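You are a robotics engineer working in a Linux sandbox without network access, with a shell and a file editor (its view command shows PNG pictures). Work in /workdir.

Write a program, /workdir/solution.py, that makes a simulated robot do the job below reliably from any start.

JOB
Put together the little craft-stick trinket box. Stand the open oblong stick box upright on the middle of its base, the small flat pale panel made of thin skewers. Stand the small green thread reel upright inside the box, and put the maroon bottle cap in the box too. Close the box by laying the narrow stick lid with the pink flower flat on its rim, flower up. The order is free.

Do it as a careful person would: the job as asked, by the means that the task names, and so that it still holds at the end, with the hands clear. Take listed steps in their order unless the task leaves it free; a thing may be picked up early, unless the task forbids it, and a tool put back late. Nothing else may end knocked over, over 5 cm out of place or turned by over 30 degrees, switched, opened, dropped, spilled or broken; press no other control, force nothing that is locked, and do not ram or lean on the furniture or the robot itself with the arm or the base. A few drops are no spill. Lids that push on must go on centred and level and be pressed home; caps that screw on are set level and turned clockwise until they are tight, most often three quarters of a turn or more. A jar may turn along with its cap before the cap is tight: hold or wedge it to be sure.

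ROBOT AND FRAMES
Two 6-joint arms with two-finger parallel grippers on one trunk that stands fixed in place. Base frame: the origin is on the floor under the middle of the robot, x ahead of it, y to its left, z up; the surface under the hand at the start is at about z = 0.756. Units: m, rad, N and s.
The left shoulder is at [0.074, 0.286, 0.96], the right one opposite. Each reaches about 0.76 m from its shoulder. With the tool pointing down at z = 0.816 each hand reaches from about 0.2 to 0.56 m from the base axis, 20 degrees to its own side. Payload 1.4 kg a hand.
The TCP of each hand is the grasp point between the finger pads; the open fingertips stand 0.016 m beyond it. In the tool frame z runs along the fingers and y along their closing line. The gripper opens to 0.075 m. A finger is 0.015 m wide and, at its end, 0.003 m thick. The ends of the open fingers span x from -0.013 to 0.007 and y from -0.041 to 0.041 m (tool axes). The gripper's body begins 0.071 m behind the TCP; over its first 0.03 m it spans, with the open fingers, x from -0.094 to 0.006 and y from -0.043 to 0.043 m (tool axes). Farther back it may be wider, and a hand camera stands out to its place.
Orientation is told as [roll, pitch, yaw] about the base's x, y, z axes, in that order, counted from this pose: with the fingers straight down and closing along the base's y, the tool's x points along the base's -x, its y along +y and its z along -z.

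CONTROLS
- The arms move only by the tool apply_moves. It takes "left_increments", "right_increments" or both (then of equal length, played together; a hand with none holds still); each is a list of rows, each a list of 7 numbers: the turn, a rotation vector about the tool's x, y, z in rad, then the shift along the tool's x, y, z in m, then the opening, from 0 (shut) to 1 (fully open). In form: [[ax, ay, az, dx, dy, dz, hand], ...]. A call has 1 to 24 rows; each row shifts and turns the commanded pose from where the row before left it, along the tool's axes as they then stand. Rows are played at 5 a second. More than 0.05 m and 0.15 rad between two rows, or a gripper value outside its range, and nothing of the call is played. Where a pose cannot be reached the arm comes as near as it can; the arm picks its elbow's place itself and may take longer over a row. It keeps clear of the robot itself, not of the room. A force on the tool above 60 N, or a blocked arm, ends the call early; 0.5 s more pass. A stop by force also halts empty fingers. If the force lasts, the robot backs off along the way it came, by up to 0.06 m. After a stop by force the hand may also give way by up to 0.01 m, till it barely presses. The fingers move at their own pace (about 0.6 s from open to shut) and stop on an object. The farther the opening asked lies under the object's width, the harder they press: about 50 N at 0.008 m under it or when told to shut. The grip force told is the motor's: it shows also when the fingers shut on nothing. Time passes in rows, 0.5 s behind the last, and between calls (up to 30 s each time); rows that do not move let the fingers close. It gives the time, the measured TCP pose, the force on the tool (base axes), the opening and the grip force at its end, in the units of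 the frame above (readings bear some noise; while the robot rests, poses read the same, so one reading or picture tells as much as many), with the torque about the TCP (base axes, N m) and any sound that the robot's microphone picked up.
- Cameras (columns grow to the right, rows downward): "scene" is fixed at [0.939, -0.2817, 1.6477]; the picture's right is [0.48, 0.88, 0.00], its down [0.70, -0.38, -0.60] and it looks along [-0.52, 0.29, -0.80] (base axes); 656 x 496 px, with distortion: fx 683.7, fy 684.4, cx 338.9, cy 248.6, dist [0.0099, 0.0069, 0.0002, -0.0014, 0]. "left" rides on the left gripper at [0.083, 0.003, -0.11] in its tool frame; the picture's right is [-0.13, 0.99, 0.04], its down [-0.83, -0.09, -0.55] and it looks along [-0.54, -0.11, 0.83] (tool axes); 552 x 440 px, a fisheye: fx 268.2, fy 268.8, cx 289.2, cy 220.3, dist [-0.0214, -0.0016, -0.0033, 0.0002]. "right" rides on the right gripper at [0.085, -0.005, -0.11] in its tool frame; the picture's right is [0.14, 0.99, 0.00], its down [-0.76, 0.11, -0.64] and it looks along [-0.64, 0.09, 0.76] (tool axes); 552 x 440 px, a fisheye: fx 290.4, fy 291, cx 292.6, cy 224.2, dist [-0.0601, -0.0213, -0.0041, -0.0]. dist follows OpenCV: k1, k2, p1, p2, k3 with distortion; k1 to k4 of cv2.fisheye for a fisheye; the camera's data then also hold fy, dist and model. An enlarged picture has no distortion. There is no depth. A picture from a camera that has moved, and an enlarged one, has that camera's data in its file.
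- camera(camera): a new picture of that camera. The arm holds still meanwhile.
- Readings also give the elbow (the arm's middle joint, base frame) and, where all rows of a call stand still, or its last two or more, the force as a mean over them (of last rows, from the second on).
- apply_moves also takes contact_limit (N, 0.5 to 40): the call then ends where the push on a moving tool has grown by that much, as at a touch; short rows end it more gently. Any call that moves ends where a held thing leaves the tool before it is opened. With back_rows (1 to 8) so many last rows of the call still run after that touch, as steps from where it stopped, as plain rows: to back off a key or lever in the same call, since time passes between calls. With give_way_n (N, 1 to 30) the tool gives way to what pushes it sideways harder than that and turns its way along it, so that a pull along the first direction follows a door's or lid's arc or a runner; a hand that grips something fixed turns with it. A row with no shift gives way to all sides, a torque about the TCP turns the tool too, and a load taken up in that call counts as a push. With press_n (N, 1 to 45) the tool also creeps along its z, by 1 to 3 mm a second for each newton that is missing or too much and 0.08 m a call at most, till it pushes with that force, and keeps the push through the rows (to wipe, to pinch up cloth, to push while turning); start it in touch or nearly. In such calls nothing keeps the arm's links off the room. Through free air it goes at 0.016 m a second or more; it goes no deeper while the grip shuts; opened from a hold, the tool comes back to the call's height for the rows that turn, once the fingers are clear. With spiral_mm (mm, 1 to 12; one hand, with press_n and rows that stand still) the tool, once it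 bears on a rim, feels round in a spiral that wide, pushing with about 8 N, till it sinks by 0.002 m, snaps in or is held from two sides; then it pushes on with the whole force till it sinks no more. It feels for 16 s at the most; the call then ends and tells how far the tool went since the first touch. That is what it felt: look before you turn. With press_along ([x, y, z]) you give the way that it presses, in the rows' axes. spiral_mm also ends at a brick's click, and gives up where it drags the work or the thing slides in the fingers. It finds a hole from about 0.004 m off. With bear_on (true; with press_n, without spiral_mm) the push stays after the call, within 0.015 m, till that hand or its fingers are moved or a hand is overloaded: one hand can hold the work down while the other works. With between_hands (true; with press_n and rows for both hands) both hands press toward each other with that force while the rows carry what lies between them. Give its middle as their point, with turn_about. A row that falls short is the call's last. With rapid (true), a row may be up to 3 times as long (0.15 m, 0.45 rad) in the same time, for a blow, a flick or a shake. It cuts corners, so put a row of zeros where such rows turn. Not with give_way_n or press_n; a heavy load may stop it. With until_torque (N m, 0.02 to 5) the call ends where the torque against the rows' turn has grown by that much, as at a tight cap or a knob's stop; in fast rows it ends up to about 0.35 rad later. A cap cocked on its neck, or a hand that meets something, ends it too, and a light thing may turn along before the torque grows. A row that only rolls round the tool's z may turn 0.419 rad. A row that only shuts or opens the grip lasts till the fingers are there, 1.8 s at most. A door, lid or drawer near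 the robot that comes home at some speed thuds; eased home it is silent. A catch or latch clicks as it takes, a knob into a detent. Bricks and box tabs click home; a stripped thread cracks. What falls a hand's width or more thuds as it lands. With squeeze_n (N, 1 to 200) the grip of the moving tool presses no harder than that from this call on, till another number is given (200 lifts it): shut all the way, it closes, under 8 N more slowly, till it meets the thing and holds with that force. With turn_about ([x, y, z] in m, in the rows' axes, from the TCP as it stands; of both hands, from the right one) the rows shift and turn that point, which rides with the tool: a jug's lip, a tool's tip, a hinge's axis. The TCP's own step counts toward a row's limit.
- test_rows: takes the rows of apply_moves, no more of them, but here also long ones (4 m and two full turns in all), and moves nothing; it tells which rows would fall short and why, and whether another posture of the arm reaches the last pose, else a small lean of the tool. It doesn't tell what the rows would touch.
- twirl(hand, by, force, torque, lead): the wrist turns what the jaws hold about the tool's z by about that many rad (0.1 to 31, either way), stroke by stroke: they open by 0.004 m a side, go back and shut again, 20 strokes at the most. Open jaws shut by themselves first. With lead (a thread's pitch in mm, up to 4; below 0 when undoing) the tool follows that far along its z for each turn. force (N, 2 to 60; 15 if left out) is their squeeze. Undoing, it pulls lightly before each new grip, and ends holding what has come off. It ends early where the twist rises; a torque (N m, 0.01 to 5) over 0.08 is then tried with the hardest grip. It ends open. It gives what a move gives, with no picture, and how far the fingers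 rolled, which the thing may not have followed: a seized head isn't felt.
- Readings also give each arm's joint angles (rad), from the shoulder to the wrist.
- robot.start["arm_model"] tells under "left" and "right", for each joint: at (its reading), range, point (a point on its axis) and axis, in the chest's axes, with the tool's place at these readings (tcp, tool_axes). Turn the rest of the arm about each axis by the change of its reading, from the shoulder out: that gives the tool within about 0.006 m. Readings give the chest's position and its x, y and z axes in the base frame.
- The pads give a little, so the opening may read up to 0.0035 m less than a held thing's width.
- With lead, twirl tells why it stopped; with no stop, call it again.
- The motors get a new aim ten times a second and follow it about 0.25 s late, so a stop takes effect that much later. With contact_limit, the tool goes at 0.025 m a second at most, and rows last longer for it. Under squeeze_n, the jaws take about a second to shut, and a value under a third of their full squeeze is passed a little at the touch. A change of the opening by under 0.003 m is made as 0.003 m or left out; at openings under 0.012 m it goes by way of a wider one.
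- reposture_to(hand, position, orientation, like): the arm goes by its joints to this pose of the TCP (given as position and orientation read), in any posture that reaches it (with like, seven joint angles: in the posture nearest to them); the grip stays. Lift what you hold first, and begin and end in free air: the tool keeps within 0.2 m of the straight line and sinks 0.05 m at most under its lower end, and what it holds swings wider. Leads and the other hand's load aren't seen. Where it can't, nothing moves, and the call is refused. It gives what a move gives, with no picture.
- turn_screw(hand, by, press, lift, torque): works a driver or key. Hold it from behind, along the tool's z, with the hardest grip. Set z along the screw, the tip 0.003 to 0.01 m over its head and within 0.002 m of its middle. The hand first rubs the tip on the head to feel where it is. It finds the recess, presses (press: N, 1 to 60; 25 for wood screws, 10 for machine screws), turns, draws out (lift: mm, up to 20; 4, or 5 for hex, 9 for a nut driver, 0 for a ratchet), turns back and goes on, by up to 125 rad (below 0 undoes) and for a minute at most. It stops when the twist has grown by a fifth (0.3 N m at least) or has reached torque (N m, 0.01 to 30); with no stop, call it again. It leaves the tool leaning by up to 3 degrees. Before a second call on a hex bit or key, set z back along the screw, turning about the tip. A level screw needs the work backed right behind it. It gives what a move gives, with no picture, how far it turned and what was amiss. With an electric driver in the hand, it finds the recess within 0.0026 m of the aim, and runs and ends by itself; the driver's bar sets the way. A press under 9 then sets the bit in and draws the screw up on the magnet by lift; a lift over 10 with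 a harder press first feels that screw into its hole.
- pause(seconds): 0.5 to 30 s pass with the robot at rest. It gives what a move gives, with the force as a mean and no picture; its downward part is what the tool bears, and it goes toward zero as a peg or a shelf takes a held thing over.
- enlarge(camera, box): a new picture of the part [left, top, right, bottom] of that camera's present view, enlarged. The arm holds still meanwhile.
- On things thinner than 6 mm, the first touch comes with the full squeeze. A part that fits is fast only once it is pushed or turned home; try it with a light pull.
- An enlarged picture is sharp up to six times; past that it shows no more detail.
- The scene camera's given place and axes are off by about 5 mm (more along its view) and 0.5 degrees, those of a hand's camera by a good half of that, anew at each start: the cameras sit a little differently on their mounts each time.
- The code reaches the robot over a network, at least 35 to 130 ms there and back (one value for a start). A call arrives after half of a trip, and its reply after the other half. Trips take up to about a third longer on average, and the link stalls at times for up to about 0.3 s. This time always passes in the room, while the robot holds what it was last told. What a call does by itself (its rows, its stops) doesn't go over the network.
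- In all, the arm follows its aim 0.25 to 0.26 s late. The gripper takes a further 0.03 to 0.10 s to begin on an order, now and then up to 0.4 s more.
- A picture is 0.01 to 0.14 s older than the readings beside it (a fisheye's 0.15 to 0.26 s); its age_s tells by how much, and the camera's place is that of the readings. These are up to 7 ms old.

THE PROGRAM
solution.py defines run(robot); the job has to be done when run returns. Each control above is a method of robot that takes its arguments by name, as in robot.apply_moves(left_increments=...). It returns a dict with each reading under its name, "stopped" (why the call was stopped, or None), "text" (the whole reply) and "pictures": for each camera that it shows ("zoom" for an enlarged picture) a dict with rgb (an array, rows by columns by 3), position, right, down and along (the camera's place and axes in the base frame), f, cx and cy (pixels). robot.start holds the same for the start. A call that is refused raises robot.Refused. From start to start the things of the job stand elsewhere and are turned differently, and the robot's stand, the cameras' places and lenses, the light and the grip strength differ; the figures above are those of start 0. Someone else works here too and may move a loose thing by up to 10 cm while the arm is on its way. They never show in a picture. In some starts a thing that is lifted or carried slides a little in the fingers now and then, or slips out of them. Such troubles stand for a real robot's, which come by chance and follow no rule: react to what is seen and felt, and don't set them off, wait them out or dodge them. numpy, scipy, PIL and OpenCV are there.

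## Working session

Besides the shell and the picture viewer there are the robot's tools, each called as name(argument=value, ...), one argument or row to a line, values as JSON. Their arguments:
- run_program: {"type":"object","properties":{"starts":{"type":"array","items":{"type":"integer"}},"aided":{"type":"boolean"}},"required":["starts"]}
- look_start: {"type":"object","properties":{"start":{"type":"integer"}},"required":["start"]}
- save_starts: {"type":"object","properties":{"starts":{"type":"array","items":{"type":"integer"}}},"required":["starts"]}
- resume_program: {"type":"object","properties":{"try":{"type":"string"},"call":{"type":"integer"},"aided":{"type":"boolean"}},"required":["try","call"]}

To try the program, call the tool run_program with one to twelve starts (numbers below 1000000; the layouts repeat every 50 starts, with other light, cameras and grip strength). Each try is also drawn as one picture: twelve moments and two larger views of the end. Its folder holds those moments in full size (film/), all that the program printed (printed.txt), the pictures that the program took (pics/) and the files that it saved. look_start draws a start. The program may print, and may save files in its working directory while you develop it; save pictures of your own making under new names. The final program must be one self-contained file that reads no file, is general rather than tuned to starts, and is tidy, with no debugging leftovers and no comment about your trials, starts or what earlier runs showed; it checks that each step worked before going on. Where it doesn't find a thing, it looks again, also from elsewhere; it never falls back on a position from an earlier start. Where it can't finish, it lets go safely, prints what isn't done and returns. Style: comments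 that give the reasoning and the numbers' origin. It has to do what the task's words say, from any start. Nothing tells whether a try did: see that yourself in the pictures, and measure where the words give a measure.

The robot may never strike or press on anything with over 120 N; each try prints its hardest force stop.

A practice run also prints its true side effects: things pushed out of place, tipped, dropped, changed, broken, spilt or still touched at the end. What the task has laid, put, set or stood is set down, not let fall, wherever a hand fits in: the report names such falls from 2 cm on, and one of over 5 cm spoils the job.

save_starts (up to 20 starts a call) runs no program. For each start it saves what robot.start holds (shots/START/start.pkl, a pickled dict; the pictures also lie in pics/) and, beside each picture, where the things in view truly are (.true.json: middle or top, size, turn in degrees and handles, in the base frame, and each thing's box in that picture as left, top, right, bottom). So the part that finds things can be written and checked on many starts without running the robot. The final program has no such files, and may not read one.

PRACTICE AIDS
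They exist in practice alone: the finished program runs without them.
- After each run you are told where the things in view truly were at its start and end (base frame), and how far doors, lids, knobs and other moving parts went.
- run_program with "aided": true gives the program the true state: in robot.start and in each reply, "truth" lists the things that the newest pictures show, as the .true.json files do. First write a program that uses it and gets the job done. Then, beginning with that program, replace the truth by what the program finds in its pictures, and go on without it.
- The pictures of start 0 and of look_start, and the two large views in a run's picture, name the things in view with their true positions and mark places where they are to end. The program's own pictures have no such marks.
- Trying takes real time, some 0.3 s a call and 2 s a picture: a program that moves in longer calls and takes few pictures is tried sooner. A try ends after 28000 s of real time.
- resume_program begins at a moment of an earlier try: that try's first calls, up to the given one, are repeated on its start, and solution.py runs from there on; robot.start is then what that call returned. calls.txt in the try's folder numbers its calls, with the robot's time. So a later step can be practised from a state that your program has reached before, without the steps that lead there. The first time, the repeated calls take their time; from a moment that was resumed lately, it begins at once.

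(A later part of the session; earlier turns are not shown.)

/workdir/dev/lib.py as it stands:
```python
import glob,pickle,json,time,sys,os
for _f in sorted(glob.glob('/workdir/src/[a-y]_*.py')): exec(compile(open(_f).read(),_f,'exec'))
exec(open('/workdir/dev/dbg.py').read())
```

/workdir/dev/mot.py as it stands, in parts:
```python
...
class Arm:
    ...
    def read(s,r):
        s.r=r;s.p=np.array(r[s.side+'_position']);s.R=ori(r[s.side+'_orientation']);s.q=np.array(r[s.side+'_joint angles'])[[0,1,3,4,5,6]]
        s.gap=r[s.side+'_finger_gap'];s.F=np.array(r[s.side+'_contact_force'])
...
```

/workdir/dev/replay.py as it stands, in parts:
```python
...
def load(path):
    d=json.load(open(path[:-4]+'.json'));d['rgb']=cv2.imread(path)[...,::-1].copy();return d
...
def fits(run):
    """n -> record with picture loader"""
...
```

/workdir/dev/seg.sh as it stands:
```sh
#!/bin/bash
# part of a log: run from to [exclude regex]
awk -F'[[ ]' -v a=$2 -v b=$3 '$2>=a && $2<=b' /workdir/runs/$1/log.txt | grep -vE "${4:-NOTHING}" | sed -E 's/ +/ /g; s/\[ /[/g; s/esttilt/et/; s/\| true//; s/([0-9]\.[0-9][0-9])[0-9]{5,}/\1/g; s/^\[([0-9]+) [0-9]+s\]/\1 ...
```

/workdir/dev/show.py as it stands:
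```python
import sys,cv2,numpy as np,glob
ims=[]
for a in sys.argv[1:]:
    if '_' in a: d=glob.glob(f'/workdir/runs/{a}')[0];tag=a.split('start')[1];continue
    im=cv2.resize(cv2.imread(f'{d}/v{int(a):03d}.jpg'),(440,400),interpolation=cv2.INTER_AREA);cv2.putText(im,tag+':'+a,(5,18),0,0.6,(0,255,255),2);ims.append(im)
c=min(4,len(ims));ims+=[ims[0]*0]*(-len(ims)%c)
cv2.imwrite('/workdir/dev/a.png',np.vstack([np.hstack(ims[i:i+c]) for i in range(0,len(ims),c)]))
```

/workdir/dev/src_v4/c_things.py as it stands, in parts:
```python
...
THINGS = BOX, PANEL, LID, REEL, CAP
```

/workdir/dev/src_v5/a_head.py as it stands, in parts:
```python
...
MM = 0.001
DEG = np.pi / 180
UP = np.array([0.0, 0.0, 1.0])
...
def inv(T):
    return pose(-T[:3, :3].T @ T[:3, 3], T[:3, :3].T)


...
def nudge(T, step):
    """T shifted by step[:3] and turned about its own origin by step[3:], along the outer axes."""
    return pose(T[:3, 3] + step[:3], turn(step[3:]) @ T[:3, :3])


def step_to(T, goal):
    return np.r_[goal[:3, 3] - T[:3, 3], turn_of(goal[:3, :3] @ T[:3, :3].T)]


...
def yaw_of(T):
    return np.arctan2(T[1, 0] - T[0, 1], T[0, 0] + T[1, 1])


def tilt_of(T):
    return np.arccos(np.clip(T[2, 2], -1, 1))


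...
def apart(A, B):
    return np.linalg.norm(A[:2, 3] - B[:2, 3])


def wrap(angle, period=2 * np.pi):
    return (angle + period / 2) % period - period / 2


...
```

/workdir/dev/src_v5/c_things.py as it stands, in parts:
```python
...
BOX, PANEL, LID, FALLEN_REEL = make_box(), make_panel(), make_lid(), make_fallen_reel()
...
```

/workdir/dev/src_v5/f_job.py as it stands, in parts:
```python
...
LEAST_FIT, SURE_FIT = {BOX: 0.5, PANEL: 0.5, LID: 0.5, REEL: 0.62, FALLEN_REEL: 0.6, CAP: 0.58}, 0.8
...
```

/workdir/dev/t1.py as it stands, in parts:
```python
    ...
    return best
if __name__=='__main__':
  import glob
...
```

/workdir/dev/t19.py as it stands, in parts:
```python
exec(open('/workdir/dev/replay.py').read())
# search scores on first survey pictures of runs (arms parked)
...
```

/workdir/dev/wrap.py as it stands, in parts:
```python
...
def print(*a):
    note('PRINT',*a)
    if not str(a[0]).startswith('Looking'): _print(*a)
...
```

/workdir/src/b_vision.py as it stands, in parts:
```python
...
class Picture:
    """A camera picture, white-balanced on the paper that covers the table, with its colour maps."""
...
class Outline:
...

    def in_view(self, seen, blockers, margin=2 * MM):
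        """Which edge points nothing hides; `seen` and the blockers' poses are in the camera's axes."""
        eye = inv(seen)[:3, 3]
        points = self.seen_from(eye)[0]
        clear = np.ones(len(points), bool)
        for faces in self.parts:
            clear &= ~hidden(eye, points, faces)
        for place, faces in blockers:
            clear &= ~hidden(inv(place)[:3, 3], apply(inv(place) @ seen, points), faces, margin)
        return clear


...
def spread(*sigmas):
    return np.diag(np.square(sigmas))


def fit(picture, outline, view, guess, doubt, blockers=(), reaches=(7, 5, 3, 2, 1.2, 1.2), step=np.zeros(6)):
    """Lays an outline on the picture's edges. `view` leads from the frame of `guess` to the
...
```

View /workdir/dev/a.png

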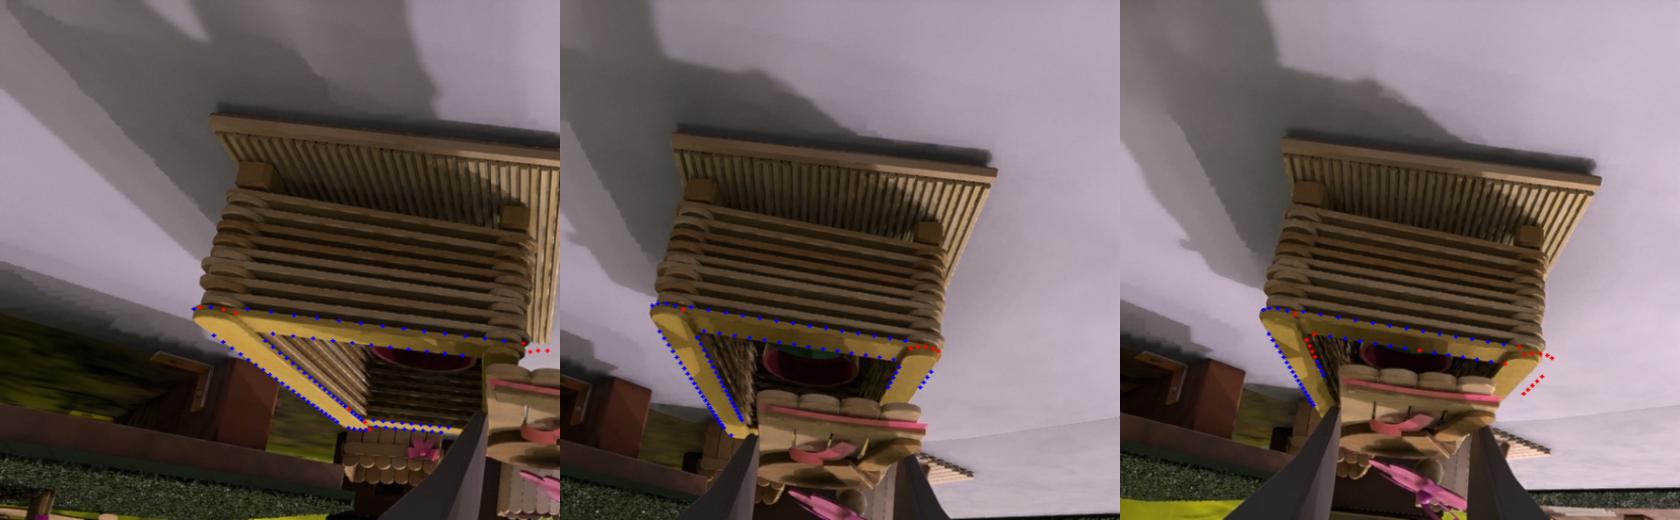

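```bash
cd /workdir && cat > dev/t20.py <<'EOF'
exec(open('/workdir/dev/replay.py').read())
BY={t.name:t for t in THINGS+(FALLEN_REEL,)}
def restarts(pic,th,outline,view,guess,doubt,bl):
    res=[fit(pic,outline,view,guess,doubt,bl)]
    if not .3<res[0][2]<.85: return res
    S=np.repeat([1,th.radius/2],3)
    w,V=np.linalg.eigh(res[0][1]*np.outer(S,S))
    for k,s in ((-1,5),(-1,-5),(-1,11),(-1,-11),(-2,5),(-2,-5)):
        res.append(fit(pic,outline,view,nudge(res[0][0],s*MM*V[:,k]/S),doubt,bl,(4,3,2,1.2,1.2)))
    return res
if __name__=='__main__':
  for run in sys.argv[1:]:
    F=fits(run);last=None;cnt=Counter()
    for n,r in F.items():
        name,view,guess,doubt,place=r['trial'];th=BY[name]
        if r['args'][2]!=0 or not .3<r['args'][3]<.85 or name not in r['truth'] or apart(place,r['truth'][name])>9: continue
        if r['path']!=last: pic=Picture(load(r['path']));last=r['path']
        inbox=len(r['blockers'])>=11 and name in('cap','reel')
        outline=th.marks if name=='lid' and guess[2,3]>.79 or inbox else th.outline
        res=restarts(pic,th,outline,view,guess,doubt,r['blockers']);k=int(np.argmax([x[2] for x in res]));cnt[name]+=1
        if res[k][2]>res[0][2]+.1 and res[k][2]>LEAST_FIT[th]:
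            print(run[9:],n,name,r['data']['cam'],'in'*inbox,k,' -> '.join(f'{s:.2f} {(p-r["truth"][name])[:3,3]*1e3} y{wrap(yaw_of(p)-yaw_of(r["truth"][name]),th.spin or 1e-3)/DEG:.0f} t{tilt_of(p)/DEG:.0f}' for p,_,s in (res[0],res[k])).replace('  ',' '))
    print(run,dict(cnt))
EOF
python dev/t20.py 029_start19 029_start22 029_start23 029_start24 > /tmp/a.txt & python dev/t20.py 029_start25 029_start26 028_start14 028_start16 > /tmp/b.txt; wait; cat /tmp/a.txt /tmp/b.txt | sed -E 's/ +/ /g' | head -90
```

```text
19 31 panel right 2 0.82 [-6.8 9.7 7.5] y1 t1 -> 1.00 [-6.2 1.5 10.6] y1 t1
19 227 cap left in 1 0.75 [ 0.5 -0. -0.5] y0 t0 -> 1.00 [-0.6 -1.3 5.7] y0 t0
19 273 cap left in 2 0.70 [-0.1 -2.3 3.5] y0 t0 -> 0.88 [ 0.8 -2. 6.1] y0 t1
19 333 panel scene 4 0.53 [ 9.3 -3.2 2.5] y1 t0 -> 0.71 [ 5.3 -4.8 -7.6] y1 t0
029_start19 {'panel': 21, 'box': 13, 'cap': 2, 'lid': 11}
22 219 box right 6 0.73 [ 2.8 -3.9 0.2] y3 t0 -> 0.85 [ 2.9 -1.4 3.3] y4 t4
22 229 box right 5 0.79 [ 2.3 -3.2 0.5] y4 t0 -> 0.89 [ 2.4 -5.8 -2.3] y2 t3
22 234 lid scene 5 0.60 [ 7. -0.1 4.8] y-2 t0 -> 0.73 [ 9.2 -0.1 10.7] y1 t7
029_start22 {'panel': 5, 'box': 29, 'reel': 2, 'lid': 13}
23 195 cap right in 2 0.74 [1.3 1.8 1.8] y-0 t0 -> 0.86 [ 4.1 1.7 -1.4] y-0 t1
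23 297 panel right 6 0.42 [-2.8 3.9 5.3] y-1 t1 -> 0.66 [-3.9 0.3 8. ] y-0 t2
23 299 panel right 1 0.69 [-1.7 4.3 5.4] y-1 t1 -> 0.80 [-3.2 0.4 8. ] y-0 t2
23 303 panel right 1 0.59 [0.2 1.7 5. ] y-1 t0 -> 0.69 [-1.7 2.4 5. ] y-0 t0
23 329 cap right in 5 0.81 [-1. 2.9 3.4] y-0 t0 -> 0.95 [-1.1 3.1 3.5] y-0 t1
029_start23 {'lid': 21, 'box': 14, 'cap': 13, 'panel': 7}
24 44 panel scene 1 0.60 [-1.9 3.6 3. ] y-0 t0 -> 0.82 [-0.2 2.5 5.4] y-1 t0
24 124 panel scene 1 0.68 [ 2.2 -1.9 10.2] y1 t0 -> 0.82 [ 1.1 -0.5 8.6] y1 t0
24 225 cap right in 1 0.79 [ 2.6 1.8 -0.9] y0 t0 -> 0.92 [-0.8 0.8 2.8] y0 t0
029_start24 {'lid': 19, 'panel': 6, 'cap': 10, 'box': 37, 'reel': 4}
25 96 box left 1 0.79 [-4. -6.5 6.5] y2 t1 -> 0.92 [-6.2 -5. 6.6] y3 t3
25 246 cap right in 6 0.61 [-1.2 3.9 7.1] y-0 t0 -> 0.72 [-1.2 3.9 7.2] y-0 t1
25 335 cap right in 5 0.39 [14.4 0.7 7.1] y-0 t0 -> 0.67 [2.8 4.8 3.7] y-0 t0
029_start25 {'lid': 36, 'box': 11, 'cap': 20, 'reel': 3}
26 94 box left 2 0.64 [-2.7 -1.2 5. ] y1 t1 -> 0.93 [-0.1 -3.6 5.3] y-0 t4
26 97 box left 2 0.80 [-2.2 -1.2 5.1] y1 t1 -> 0.94 [ 0.1 -3.2 5.2] y0 t4
26 120 panel scene 4 0.75 [-2.4 14.6 -9.1] y-0 t0 -> 0.85 [ -5.4 21.3 -16.8] y0 t1
26 121 panel scene 4 0.73 [-2.4 14.7 -9.2] y-0 t0 -> 0.86 [ -5.5 21.5 -17. ] y0 t1
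26 122 panel scene 1 0.40 [107.3 125.5 -1.4] y52 t0 -> 0.51 [108.2 123.2 1. ] y52 t1
26 188 panel scene 4 0.71 [-2.4 14.8 -9.2] y-0 t0 -> 0.81 [ -5.1 20.7 -16.1] y-0 t1
26 207 cap left in 4 0.68 [-0.3 -9.9 0.8] y-0 t0 -> 0.92 [-0.3 -9.1 8.8] y-0 t1
26 267 cap left in 1 0.79 [ 0.5 -4.4 5.3] y0 t0 -> 0.94 [-1.9 -3.5 8. ] y0 t0
029_start26 {'lid': 17, 'box': 9, 'panel': 8, 'cap': 14, 'reel': 4}
14 6 box scene 5 0.40 [ 0.1 11.7 1.1] y-178 t0 -> 0.59 [-3.2 -0.9 -6.9] y180 t4
14 33 box right 4 0.45 [ 8.1 -1.1 4.9] y-173 t4 -> 0.61 [13.4 2.2 3.5] y-173 t9
14 173 panel right 1 0.49 [1.8 5.1 2.6] y2 t0 -> 0.63 [-3.2 4.8 2.6] y2 t0
14 175 panel right 1 0.56 [1.8 5.1 2.6] y2 t0 -> 0.66 [-3.2 4.9 2.6] y2 t0
14 177 panel right 2 0.56 [1.8 5.9 2.7] y1 t0 -> 0.66 [6.8 6.3 2.7] y1 t0
14 216 lid scene 6 0.39 [10.6 30.8 20.9] y7 t0 -> 0.91 [17.1 30.1 22.6] y-0 t2
14 241 lid right 1 0.76 [3. 3.2 3. ] y2 t0 -> 0.87 [1.4 3. 5.8] y2 t4
028_start14 {'lid': 24, 'box': 14, 'cap': 13, 'panel': 6}
16 46 box scene 6 0.35 [-2. 14.5 4.3] y-179 t0 -> 0.53 [ 3.8 11.7 3.9] y-174 t4
16 99 box left 4 0.47 [-7.8 -7.7 7.2] y2 t0 -> 0.74 [ -1.8 -10. 7.7] y2 t4
16 102 box left 2 0.72 [-6.3 -8.3 7.3] y1 t0 -> 0.89 [-3.4 -9.4 7.3] y1 t2
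16 103 box left 2 0.74 [-6.3 -8.3 7.3] y1 t0 -> 0.89 [-3.3 -9.4 7.3] y1 t2
16 108 box left 2 0.77 [-6.1 -8.5 7.4] y1 t1 -> 0.90 [-3.2 -9.6 7.4] y1 t2
16 111 box left 2 0.77 [-5.8 -8.5 7.4] y1 t1 -> 0.89 [-2.8 -9.7 7.4] y1 t2
16 114 box left 2 0.73 [-3.6 -7.1 8.5] y1 t0 -> 0.91 [-0.7 -8.3 8.5] y1 t3
16 205 cap right in 1 0.77 [-4.2 3.8 2.4] y0 t0 -> 0.95 [-4.5 4.6 9.2] y0 t0
16 283 box right 4 0.31 [1.5 9.9 4.3] y-176 t0 -> 0.54 [ 7.9 15.7 -0.8] y-176 t4
16 303 lid right 5 0.72 [2.8 7.5 6.4] y2 t0 -> 0.82 [3. 4.6 6.9] y4 t5
16 311 lid right 5 0.79 [2.8 3.4 6.8] y1 t0 -> 0.90 [4.2 3.2 5.2] y1 t3
16 313 lid right 5 0.71 [2.3 3.6 7. ] y1 t0 -> 0.89 [3.4 2.7 5.2] y1 t2
16 324 box right 4 0.35 [1.7 7.9 7. ] y-176 t0 -> 0.53 [ 5.1 13.3 6. ] y-177 t6
16 330 box right 4 0.36 [1.7 8. 7. ] y-176 t0 -> 0.54 [ 5.2 13.3 6. ] y-177 t6
16 343 box right 1 0.57 [3. 4.5 8.3] y3 t0 -> 0.67 [0.2 3. 8.8] y6 t2
16 345 box right 5 0.77 [3. 4. 7.8] y2 t0 -> 0.95 [ 1.8 5.2 10.1] y4 t4
028_start16 {'lid': 31, 'box': 30, 'cap': 3, 'reel': 6, 'panel': 4}
```

```bash
cd /workdir && sed -i 's|fit(pic,outline,view,nudge(res\[0\]\[0\],s\*MM\*V\[:,k\]/S),doubt,bl,(4,3,2,1.2,1.2))|fit(pic,outline,view,guess,doubt,bl,(4,3,2,1.2,1.2),step_to(guess,res[0][0])+s*MM*V[:,k]/S)|' dev/t20.py && (python dev/t20.py 029_start19 029_start22 029_start23 029_start24 029_start20 > /tmp/a.txt & python dev/t20.py 029_start25 029_start26 028_start14 028_start16 > /tmp/b.txt; wait); (grep -v "^20 " /tmp/a.txt; grep "^20 " /tmp/a.txt | head -24; cat /tmp/b.txt) | grep -v "{" | sed -E 's/ +/ /g; s/\.[0-9]( |\])/\1/g' | head -90
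```

```text
19 25 panel right 2 0.55 [-0 52 6. ] y86 t1 -> 0.69 [ 0 54 6. ] y86 t1
19 27 panel right 3 0.73 [-8 7. 12. ] y4 t4 -> 0.85 [-7 10 12] y2 t2
19 61 panel scene 3 0.38 [ 7 -2 3. ] y1 t0 -> 0.59 [ 8 -4 3] y2 t0
19 227 cap left in 1 0.75 [ 0 -0. -0] y0 t0 -> 1.00 [-0 -1 5] y0 t0
19 333 panel scene 6 0.53 [ 9 -3 2] y1 t0 -> 0.80 [ 7 -2 2] y1 t0
22 233 lid scene 5 0.63 [ 7 -0. 5] y-2 t0 -> 0.76 [ 5 -1 4. ] y-0 t0
22 234 lid scene 5 0.60 [ 7. -0 4] y-2 t0 -> 0.74 [ 5 -1 3] y-1 t0
23 297 panel right 3 0.42 [-2 3 5] y-1 t1 -> 0.56 [-2 4. 5] y-1 t1
23 303 panel right 1 0.59 [0 1 5. ] y-1 t0 -> 0.73 [-1 2 5. ] y-1 t0
23 391 lid scene 5 0.46 [10 2 9] y-3 t0 -> 0.57 [6 0 5] y3 t0
24 44 panel scene 2 0.60 [-1 3 3. ] y-0 t0 -> 0.80 [0 1 7] y-1 t0
24 124 panel scene 1 0.68 [ 2 -1 10] y1 t0 -> 0.82 [ 6 -6. 18] y1 t0
24 294 panel scene 2 0.75 [ 6 -7 18] y2 t0 -> 0.88 [1 1 8] y1 t0
20 13 cap right 1 0.47 [33. 32 4] y0 t3 -> 0.98 [11. 14 25] y0 t5
20 293 cap right in 1 0.53 [-1 5 17] y-0 t0 -> 0.72 [-2 5 18] y-0 t0
20 350 box right 1 0.41 [-11 -1 21. ] y-3 t1 -> 0.59 [-11 -2 20] y-1 t0
20 372 lid scene 6 0.41 [-0 -0 10] y-4 t0 -> 0.80 [-5. 3 6] y1 t0
20 397 lid scene 6 0.39 [-0 -0 10] y-4 t0 -> 0.83 [-5 3 6] y1 t0
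20 398 lid scene 6 0.39 [-0 -0 10] y-4 t0 -> 0.83 [-5 3 6] y1 t0
20 418 lid right 1 0.67 [-14. 20 20] y1 t4 -> 0.78 [-13 20 20] y1 t4
20 449 lid right 1 0.70 [-6 13 21] y-1 t1 -> 0.83 [-6 14 21] y-1 t1
20 452 lid right 4 0.65 [-9 16 22] y1 t1 -> 0.83 [-8 15 23] y0 t1
20 484 lid right 4 0.51 [-15 16 19] y3 t3 -> 0.65 [-15 16 19] y3 t4
20 527 lid right 5 0.61 [-9 16 22] y2 t4 -> 0.87 [-6 13 23] y1 t1
20 530 lid right 3 0.57 [-9 16 23] y2 t3 -> 0.79 [-5 12. 22] y0 t0
20 724 lid left 1 0.45 [-5 -0 14] y2 t1 -> 0.59 [-7. 1 13. ] y1 t1
20 751 lid left 6 0.46 [-14 15 15] y2 t0 -> 0.59 [-16 18 15] y2 t0
25 335 cap right in 5 0.39 [14 0 7] y-0 t0 -> 0.67 [-0 3 6] y-0 t0
26 121 panel scene 6 0.73 [-2 14 -9] y-0 t0 -> 0.90 [2 6. 2. ] y-0 t0
26 122 panel scene 2 0.40 [107 125 -1] y52 t0 -> 0.53 [107 125 -1] y52 t0
26 189 panel scene 4 0.73 [ 0 9 -3] y-0 t0 -> 0.89 [2 6 1] y-0 t0
14 216 lid scene 6 0.39 [10 30 20] y7 t0 -> 0.86 [18 32 24] y0 t0
16 345 box right 1 0.77 [3. 4. 7] y2 t0 -> 0.88 [3 3 8] y2 t0
16 349 box right 6 0.67 [3 4 7] y2 t0 -> 0.93 [3 3 7] y1 t0
16 352 box right 6 0.67 [3 4 7] y3 t0 -> 0.93 [3 3 7] y1 t0
```

```bash
cd /workdir && dev/seg.sh 029_start19 30 88 "miss|fit (reel|cap|fallen|lid|box)|survey (lid|reel|cap)" 130 | head -50;  dev/seg.sh 029_start24 30 73 "miss|fit (reel|cap|fallen|lid|box)|survey (lid|reel|cap)" 130 | head -40; python dev/show.py 029_start19 27 31 40 029_start24 25 28 34
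```

```text
30 look box 1.0  [473.7 -154.6 757. ] yaw -18 tilt 0 err [-13.1 13. 5.1] et 0.0
32 gap 61.1 expected 62.325
34 hold box 61.1 -0.12  [472.7 -154.6 773. ] yaw -18 tilt 0 err [-13. 14.3 7. ] et 0.6
34 seat cost 0.0 [0. 0. 7.] 0
37 hold box 61.1 -0.12  [475.6 194.8 776. ] yaw 73 tilt 3 err [-15.5 0.9 16.1] et 1.1
38 search panel [(0.43, [10.0, 5.0]), (0.32, [10.0, 47.0]), (0.22, [-44.0, 7.0])] #23
39 fit panel 0 0.78 [-2. 4.7 2.3 3.3 -0.2 1.3] #24
40 fit panel 0 0.55 [-2.5 -1.5 -0.5 -0.1 -0.8 4.6] #25
41 fit panel 0 0.48 [-1. -0.6 0.3 1.3 -2. -1. ] #26
42 fit panel 0 0.73 [-1.1 -0.2 5.5 3.4 -2.1 1.9] #27
42 fit panel 0.15 0.82 [-2.2 4.7 2.6 3.6 -0. 1.5] #28
42 look panel 0.77  [522.4 160.2 757. ] yaw 72 tilt 0 err [0.3 11.9 8. ] et 0.0
42 bias right [-7.7 15.2 5. ] shift [8.1 4.7 1.5] False
42 seat cost 0.0 [0. 0. 7.] 0
44 hold box 61.1 -0.12  [532.6 172.8 773. ] yaw 74 tilt 3 err [-10.9 -3.8 12.3] et 1.2
45 fit panel 0 0.82 [-7.1 -2.2 -0.4 0.8 -0.6 -0.8] #31
45 look panel 0.41  [522.4 160.2 757. ] yaw 72 tilt 0 err [-6.8 9.7 7.5] et 0.0
46 hold box 61.1 -0.12  [532.6 172.8 773. ] yaw 74 tilt 3 err [-10.9 -3.8 12.3] et 1.2
48 fit panel 0 1.0 [1. -5.5 3.1 -0. -0.8 -0.3] #34
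48 look panel 0.45  [522.4 160.2 757. ] yaw 72 tilt 0 err [-5.8 4.2 10.6] et 0.0
49 hold box 61.1 -0.12  [527.6 172.8 770. ] yaw 75 tilt 4 err [-11.1 -4. 13.2] et 2.3
51 fit panel 0 1.0 [0.2 -2.5 0.6 0.1 -0.8 -0. ] #37
51 look panel 0.43  [522.4 160.2 757. ] yaw 72 tilt 0 err [-5.6 1.6 11.3] et 0.0
52 hold box 61.1 -0.12  [527.6 168.8 768. ] yaw 75 tilt 4 err [-11.7 -4.3 12.5] et 3.1
54 fit panel 0 1.0 [-0.4 -0.7 -0.5 0.1 -1. -0.3] #40
54 look panel 0.41  [522.4 160.2 757. ] yaw 72 tilt 0 err [-6. 0.9 10.7] et 0.0
55 hold box 61.1 -0.12  [527.6 165.8 766. ] yaw 75 tilt 4 err [-10.3 -3.7 13.9] et 3.0
57 fit panel 0 0.97 [0. 0.7 -0.4 -0.1 -1. -0.2] #43
57 look panel 0.41  [522.4 160.2 757. ] yaw 72 tilt 0 err [-6. 1.6 10.3] et 0.0
58 hold box 61.1 -0.12  [527.6 165.8 766. ] yaw 75 tilt 4 err [-11.5 -4.2 12.4] et 3.1
60 fit panel 0 0.95 [0.1 0.2 0.3 -0.4 -0.8 0.3] #46
60 look panel 0.4  [522.4 160.2 757. ] yaw 72 tilt 0 err [-5.8 1.8 10.6] et 0.0
61 hold box 61.1 -0.12  [527.6 165.8 765. ] yaw 75 tilt 4 err [-11.6 -4.2 13.3] et 3.1
63 fit panel 0 1.0 [-0.3 -0.1 -0.2 -0.4 -0.9 0.1] #49
63 look panel 0.4  [522.4 160.2 757. ] yaw 72 tilt 0 err [-6.1 1.7 10.5] et 0.0
64 hold box 61.1 -0.12  [529.6 166.8 763. ] yaw 75 tilt 3 err [-11.4 -3.7 12.5] et 2.2
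66 fit panel 0 0.95 [-0.4 -0.4 0.4 -0.7 -0.6 0. ] #52
66 look panel 0.39  [522.4 160.2 757. ] yaw 72 tilt 0 err [-6.5 1.3 10.8] et 0.0
67 hold box 61.1 -0.12  [530.6 167.8 763. ] yaw 75 tilt 3 err [-11.3 -3.9 12.3] et 1.8
67 at seat [-3.4 -2.5 -0.5 0.3 -1.1 -2.5]  [530.6 167.8 763. ] yaw 75 tilt 3 err [-11.3 -3.9 12.3] et 1.8
68 opened 70.1 of 70.1
82 fit panel -0.1 0.52 [-0.3 0.1 0.1 -0. -0. -0. ] #60
82 fit panel 0 0.38 [-0.4 0.4 0. -0. 0. -1.1] #61
83 fit panel 0 0.32 [-0.3 -0.6 0.1 0.1 0. -3.1] #62
84 fit panel 0 0.3 [0. -0.1 -0. -0. 0. -3.1] #63
85 fit panel 0 0.38 [0.5 5.9 -0.8 0. 0. 6.7] #64
87 survey panel  [522.4 160.2 757. ] yaw 72 tilt 0 err [7.7 -3.2 3. ] et 0.0
87 survey box  [531.6 169.9 764. ] yaw 76 tilt 0 err [6.7 -3.1 3. ] et 0.0
87 fill plan: stay 9.7 move 9.5
87 MOVE cap to box left lean 20 gap 0.016 cost 2.5 [-3.6 16.5 20.4]
30 look box 0.91  [475.9 -327.6 751. ] yaw -14 tilt 0 err [-3.7 1.9 -0.6] et 0.0
32 look box 0.91  [475.9 -327.6 751. ] yaw -14 tilt 0 err [-3.5 2.3 -0.5] et 0.0
34 gap 7.9 expected 8.7
36 hold box 7.9 -0.12  [476.9 -328.6 767. ] yaw -14 tilt 0 err [-4.2 2.1 0.7] et 0.2
36 seat cost 0.0 [0. 0. 7.] 0
39 hold box 7.9 -0.12  [568.8 -289.4 784. ] yaw 130 tilt 2 err [3.7 1.5 1.1] et 0.8
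40 search panel [(0.55, [-1.0, -1.0]), (0.25, [-31.0, 28.0]), (0.18, [17.0, -101.0])] #26
41 fit panel 0 1.0 [2.5 2.7 0. -0.7 -0.5 3.3] #27
41 look panel 0.57  [578.4 -170.6 751. ] yaw -46 tilt 0 err [-2.9 2.7 0.1] et 0.0
41 bias right [-5.2 2.9 -8.9] shift [0.4 2.2 0.7] False
41 seat cost 0.0 [0. 0. 7.] 0
43 hold box 7.9 -0.12  [572.7 -169.4 775. ] yaw 133 tilt 1 err [3.5 1.9 -0.8] et 0.3
44 fit panel 0 0.94 [3.3 1.2 1. -0.8 0.6 -0.6] #29
44 look panel 0.32  [578.4 -170.6 751. ] yaw -46 tilt 0 err [0.4 3.9 1.1] et 0.0
45 hold box 7.9 -0.12  [572.7 -169.4 775. ] yaw 133 tilt 1 err [3.5 1.9 -0.8] et 0.3
47 fit panel 0 0.97 [0.1 -0. 0.4 -0.5 0. -0.1] #31
47 look panel 0.31  [578.4 -170.6 751. ] yaw -46 tilt 0 err [0.5 3.9 1.5] et 0.0
48 hold box 7.9 -0.12  [571.7 -169.4 768. ] yaw 133 tilt 1 err [3.6 2.1 0.1] et 0.6
50 fit panel 0 0.94 [-0.2 -0.4 0.2 -0.3 -0. 0.1] #33
50 look panel 0.38  [578.4 -170.6 751. ] yaw -46 tilt 0 err [0.4 3.5 1.7] et 0.0
51 hold box 7.9 -0.12  [578.7 -167.4 770. ] yaw 132 tilt 0 err [3.5 1.6 -0.9] et 0.9
53 fit panel 0 0.97 [-0. 0. 0.2 -0.3 0.1 0.1] #35
53 look panel 0.31  [578.4 -170.6 751. ] yaw -46 tilt 0 err [0.4 3.5 1.9] et 0.0
54 hold box 7.9 -0.12  [573.7 -168.4 769. ] yaw 133 tilt 1 err [3.9 1.4 -0.7] et 0.1
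56 fit panel 0 0.97 [-0.3 0.1 -0.1 -0. -0. 0.2] #37
56 look panel 0.29  [578.4 -170.6 751. ] yaw -46 tilt 0 err [0. 3.6 1.8] et 0.0
57 hold box 7.9 -0.12  [571.7 -169.4 758. ] yaw 133 tilt 2 err [3. 1.4 0.1] et 1.1
57 at seat [3.8 1.1 1.7 0.6 -0.8 0. ]  [571.7 -169.4 758. ] yaw 133 tilt 2 err [3. 1.4 0.1] et 1.1
58 opened 16.9 of 16.90
70 fit panel -0.1 0.74 [-0.2 -0.1 0.1 0. -0. -0.3] #43
70 fit panel 0 0.6 [-4.2 3.9 -6. -0.1 0. -3. ] #44
72 survey panel  [578.4 -170.6 751. ] yaw -46 tilt 0 err [2.1 -0.3 9. ] et 0.0
72 survey box  [571.7 -168.4 758. ] yaw 133 tilt 0 err [3.6 -2.5 9. ] et 0.0
72 fill plan: stay 9.0 move 12.4
72 MOVE cap to box right lean 40 gap 0.016 cost 4.9 [-8.8 16.5 19.8]
```

View /workdir/dev/a.png

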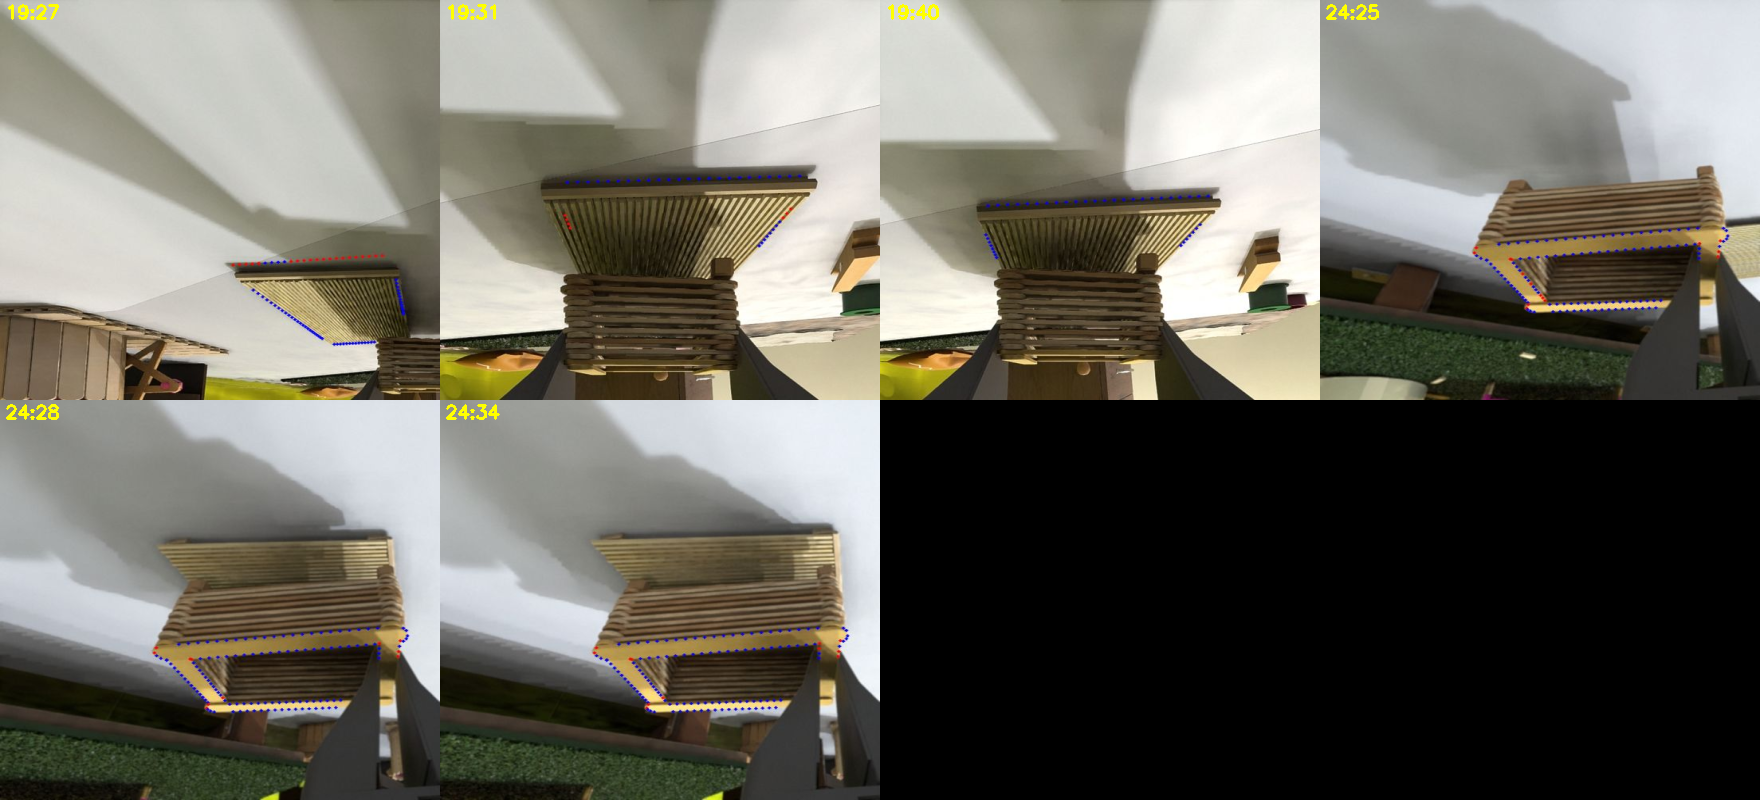

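```bash
cd /workdir && cat > /tmp/t.py <<'EOF'
__name__='x'
exec(open('/workdir/dev/t20.py').read())
F=fits('029_start20')
for n in (350,353,362):
    r=F[n];name,view,guess,doubt,place=r['trial'];th=BY[name];pic=Picture(load(r['path']))
    ray=guess[:3,3]+UP*.045-inv(view)[:3,3];ray/=np.linalg.norm(ray)
    for label,d in (('same',0),('ray6',np.outer(np.r_[ray,0,0,0],np.r_[ray,0,0,0])*.006**2),('wide',spread(.008,.008,.004,0,0,0))):
        res=restarts(pic,th,th.outline,view,guess,doubt+d,r['blockers'])
        print(n,label,' | '.join(f'{s:.2f} {(p-r["truth"][name])[0,3]*1e3:.0f}' for p,_,s in res))
    p0,c0,_=res[0];S=np.repeat([1,th.radius/2],3);w,V=np.linalg.eigh(c0*np.outer(S,S));v=V[:,-1]*np.sign(V[0,-1])
    for reaches in ((4,3,2,1.2,1.2),(3,2,2,1.2,1.2),(7,5,3,2,1.2,1.2)):
      print(reaches,[f'{s:.2f} {(p-r["truth"][name])[0,3]*1e3:.0f}' for k in (5,8,11,14,17) for p,_,s in [fit(pic,th.outline,view,guess,doubt,r['blockers'],reaches,step_to(guess,p0)+k*MM*v/S)]])
EOF
python /tmp/t.py
```

```text
350 same 0.41 -11 | 0.59 -11 | 0.59 -11 | 0.59 -11 | 0.59 -11 | 0.59 -11 | 0.59 -11
350 ray6 0.55 -14 | 0.89 -1 | 0.89 -1 | 0.89 -1 | 0.89 -1 | 0.89 -1 | 0.85 -1
350 wide 0.65 -10 | 0.74 -1 | 0.74 -1 | 0.74 -1 | 0.74 -1 | 0.74 -1 | 0.74 -1
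(4, 3, 2, 1.2, 1.2) ['0.59 -11', '0.78 -10', '0.74 -10', '0.73 -10', '0.77 -10']
(3, 2, 2, 1.2, 1.2) ['0.59 -11', '0.59 -11', '0.59 -11', '0.73 -10', '0.73 -10']
(7, 5, 3, 2, 1.2, 1.2) ['0.74 -10', '0.74 -10', '0.74 -10', '0.74 -10', '0.77 -10']
353 same 0.62 -12 | 0.62 -12 | 0.62 -12 | 0.62 -12 | 0.62 -12 | 0.62 -12 | 0.62 -12
353 ray6 0.62 -14 | 0.62 -14 | 0.68 -11 | 0.62 -14 | 0.66 -12 | 0.62 -14 | 0.87 -5
353 wide 0.84 -2 | 0.72 -2 | 0.72 -2 | 0.73 -2 | 0.72 -2 | 0.72 -2 | 0.72 -2
(4, 3, 2, 1.2, 1.2) ['0.63 -12', '0.63 -12', '0.63 -12', '0.63 -12', '0.63 -12']
(3, 2, 2, 1.2, 1.2) ['0.63 -12', '0.63 -12', '0.62 -12', '0.63 -12', '0.63 -12']
(7, 5, 3, 2, 1.2, 1.2) ['0.62 -12', '0.62 -12', '0.62 -12', '0.62 -12', '0.62 -12']
362 same 0.55 -12 | 0.56 -11 | 0.56 -11 | 0.56 -11 | 0.56 -11 | 0.56 -11 | 0.56 -11
362 ray6 0.81 -5 | 0.84 -4 | 0.81 -3 | 0.82 -5 | 0.81 -3 | 0.84 -4 | 0.81 -5
362 wide 0.71 -1 | 0.71 -1 | 0.71 -1 | 0.71 -1 | 0.71 -1 | 0.71 -1 | 0.71 -1
(4, 3, 2, 1.2, 1.2) ['0.56 -11', '0.55 -12', '0.55 -12', '0.56 -11', '0.56 -11']
(3, 2, 2, 1.2, 1.2) ['0.55 -12', '0.55 -12', '0.55 -12', '0.55 -12', '0.55 -12']
(7, 5, 3, 2, 1.2, 1.2) ['0.55 -12', '0.55 -12', '0.55 -12', '0.55 -12', '0.55 -12']
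```

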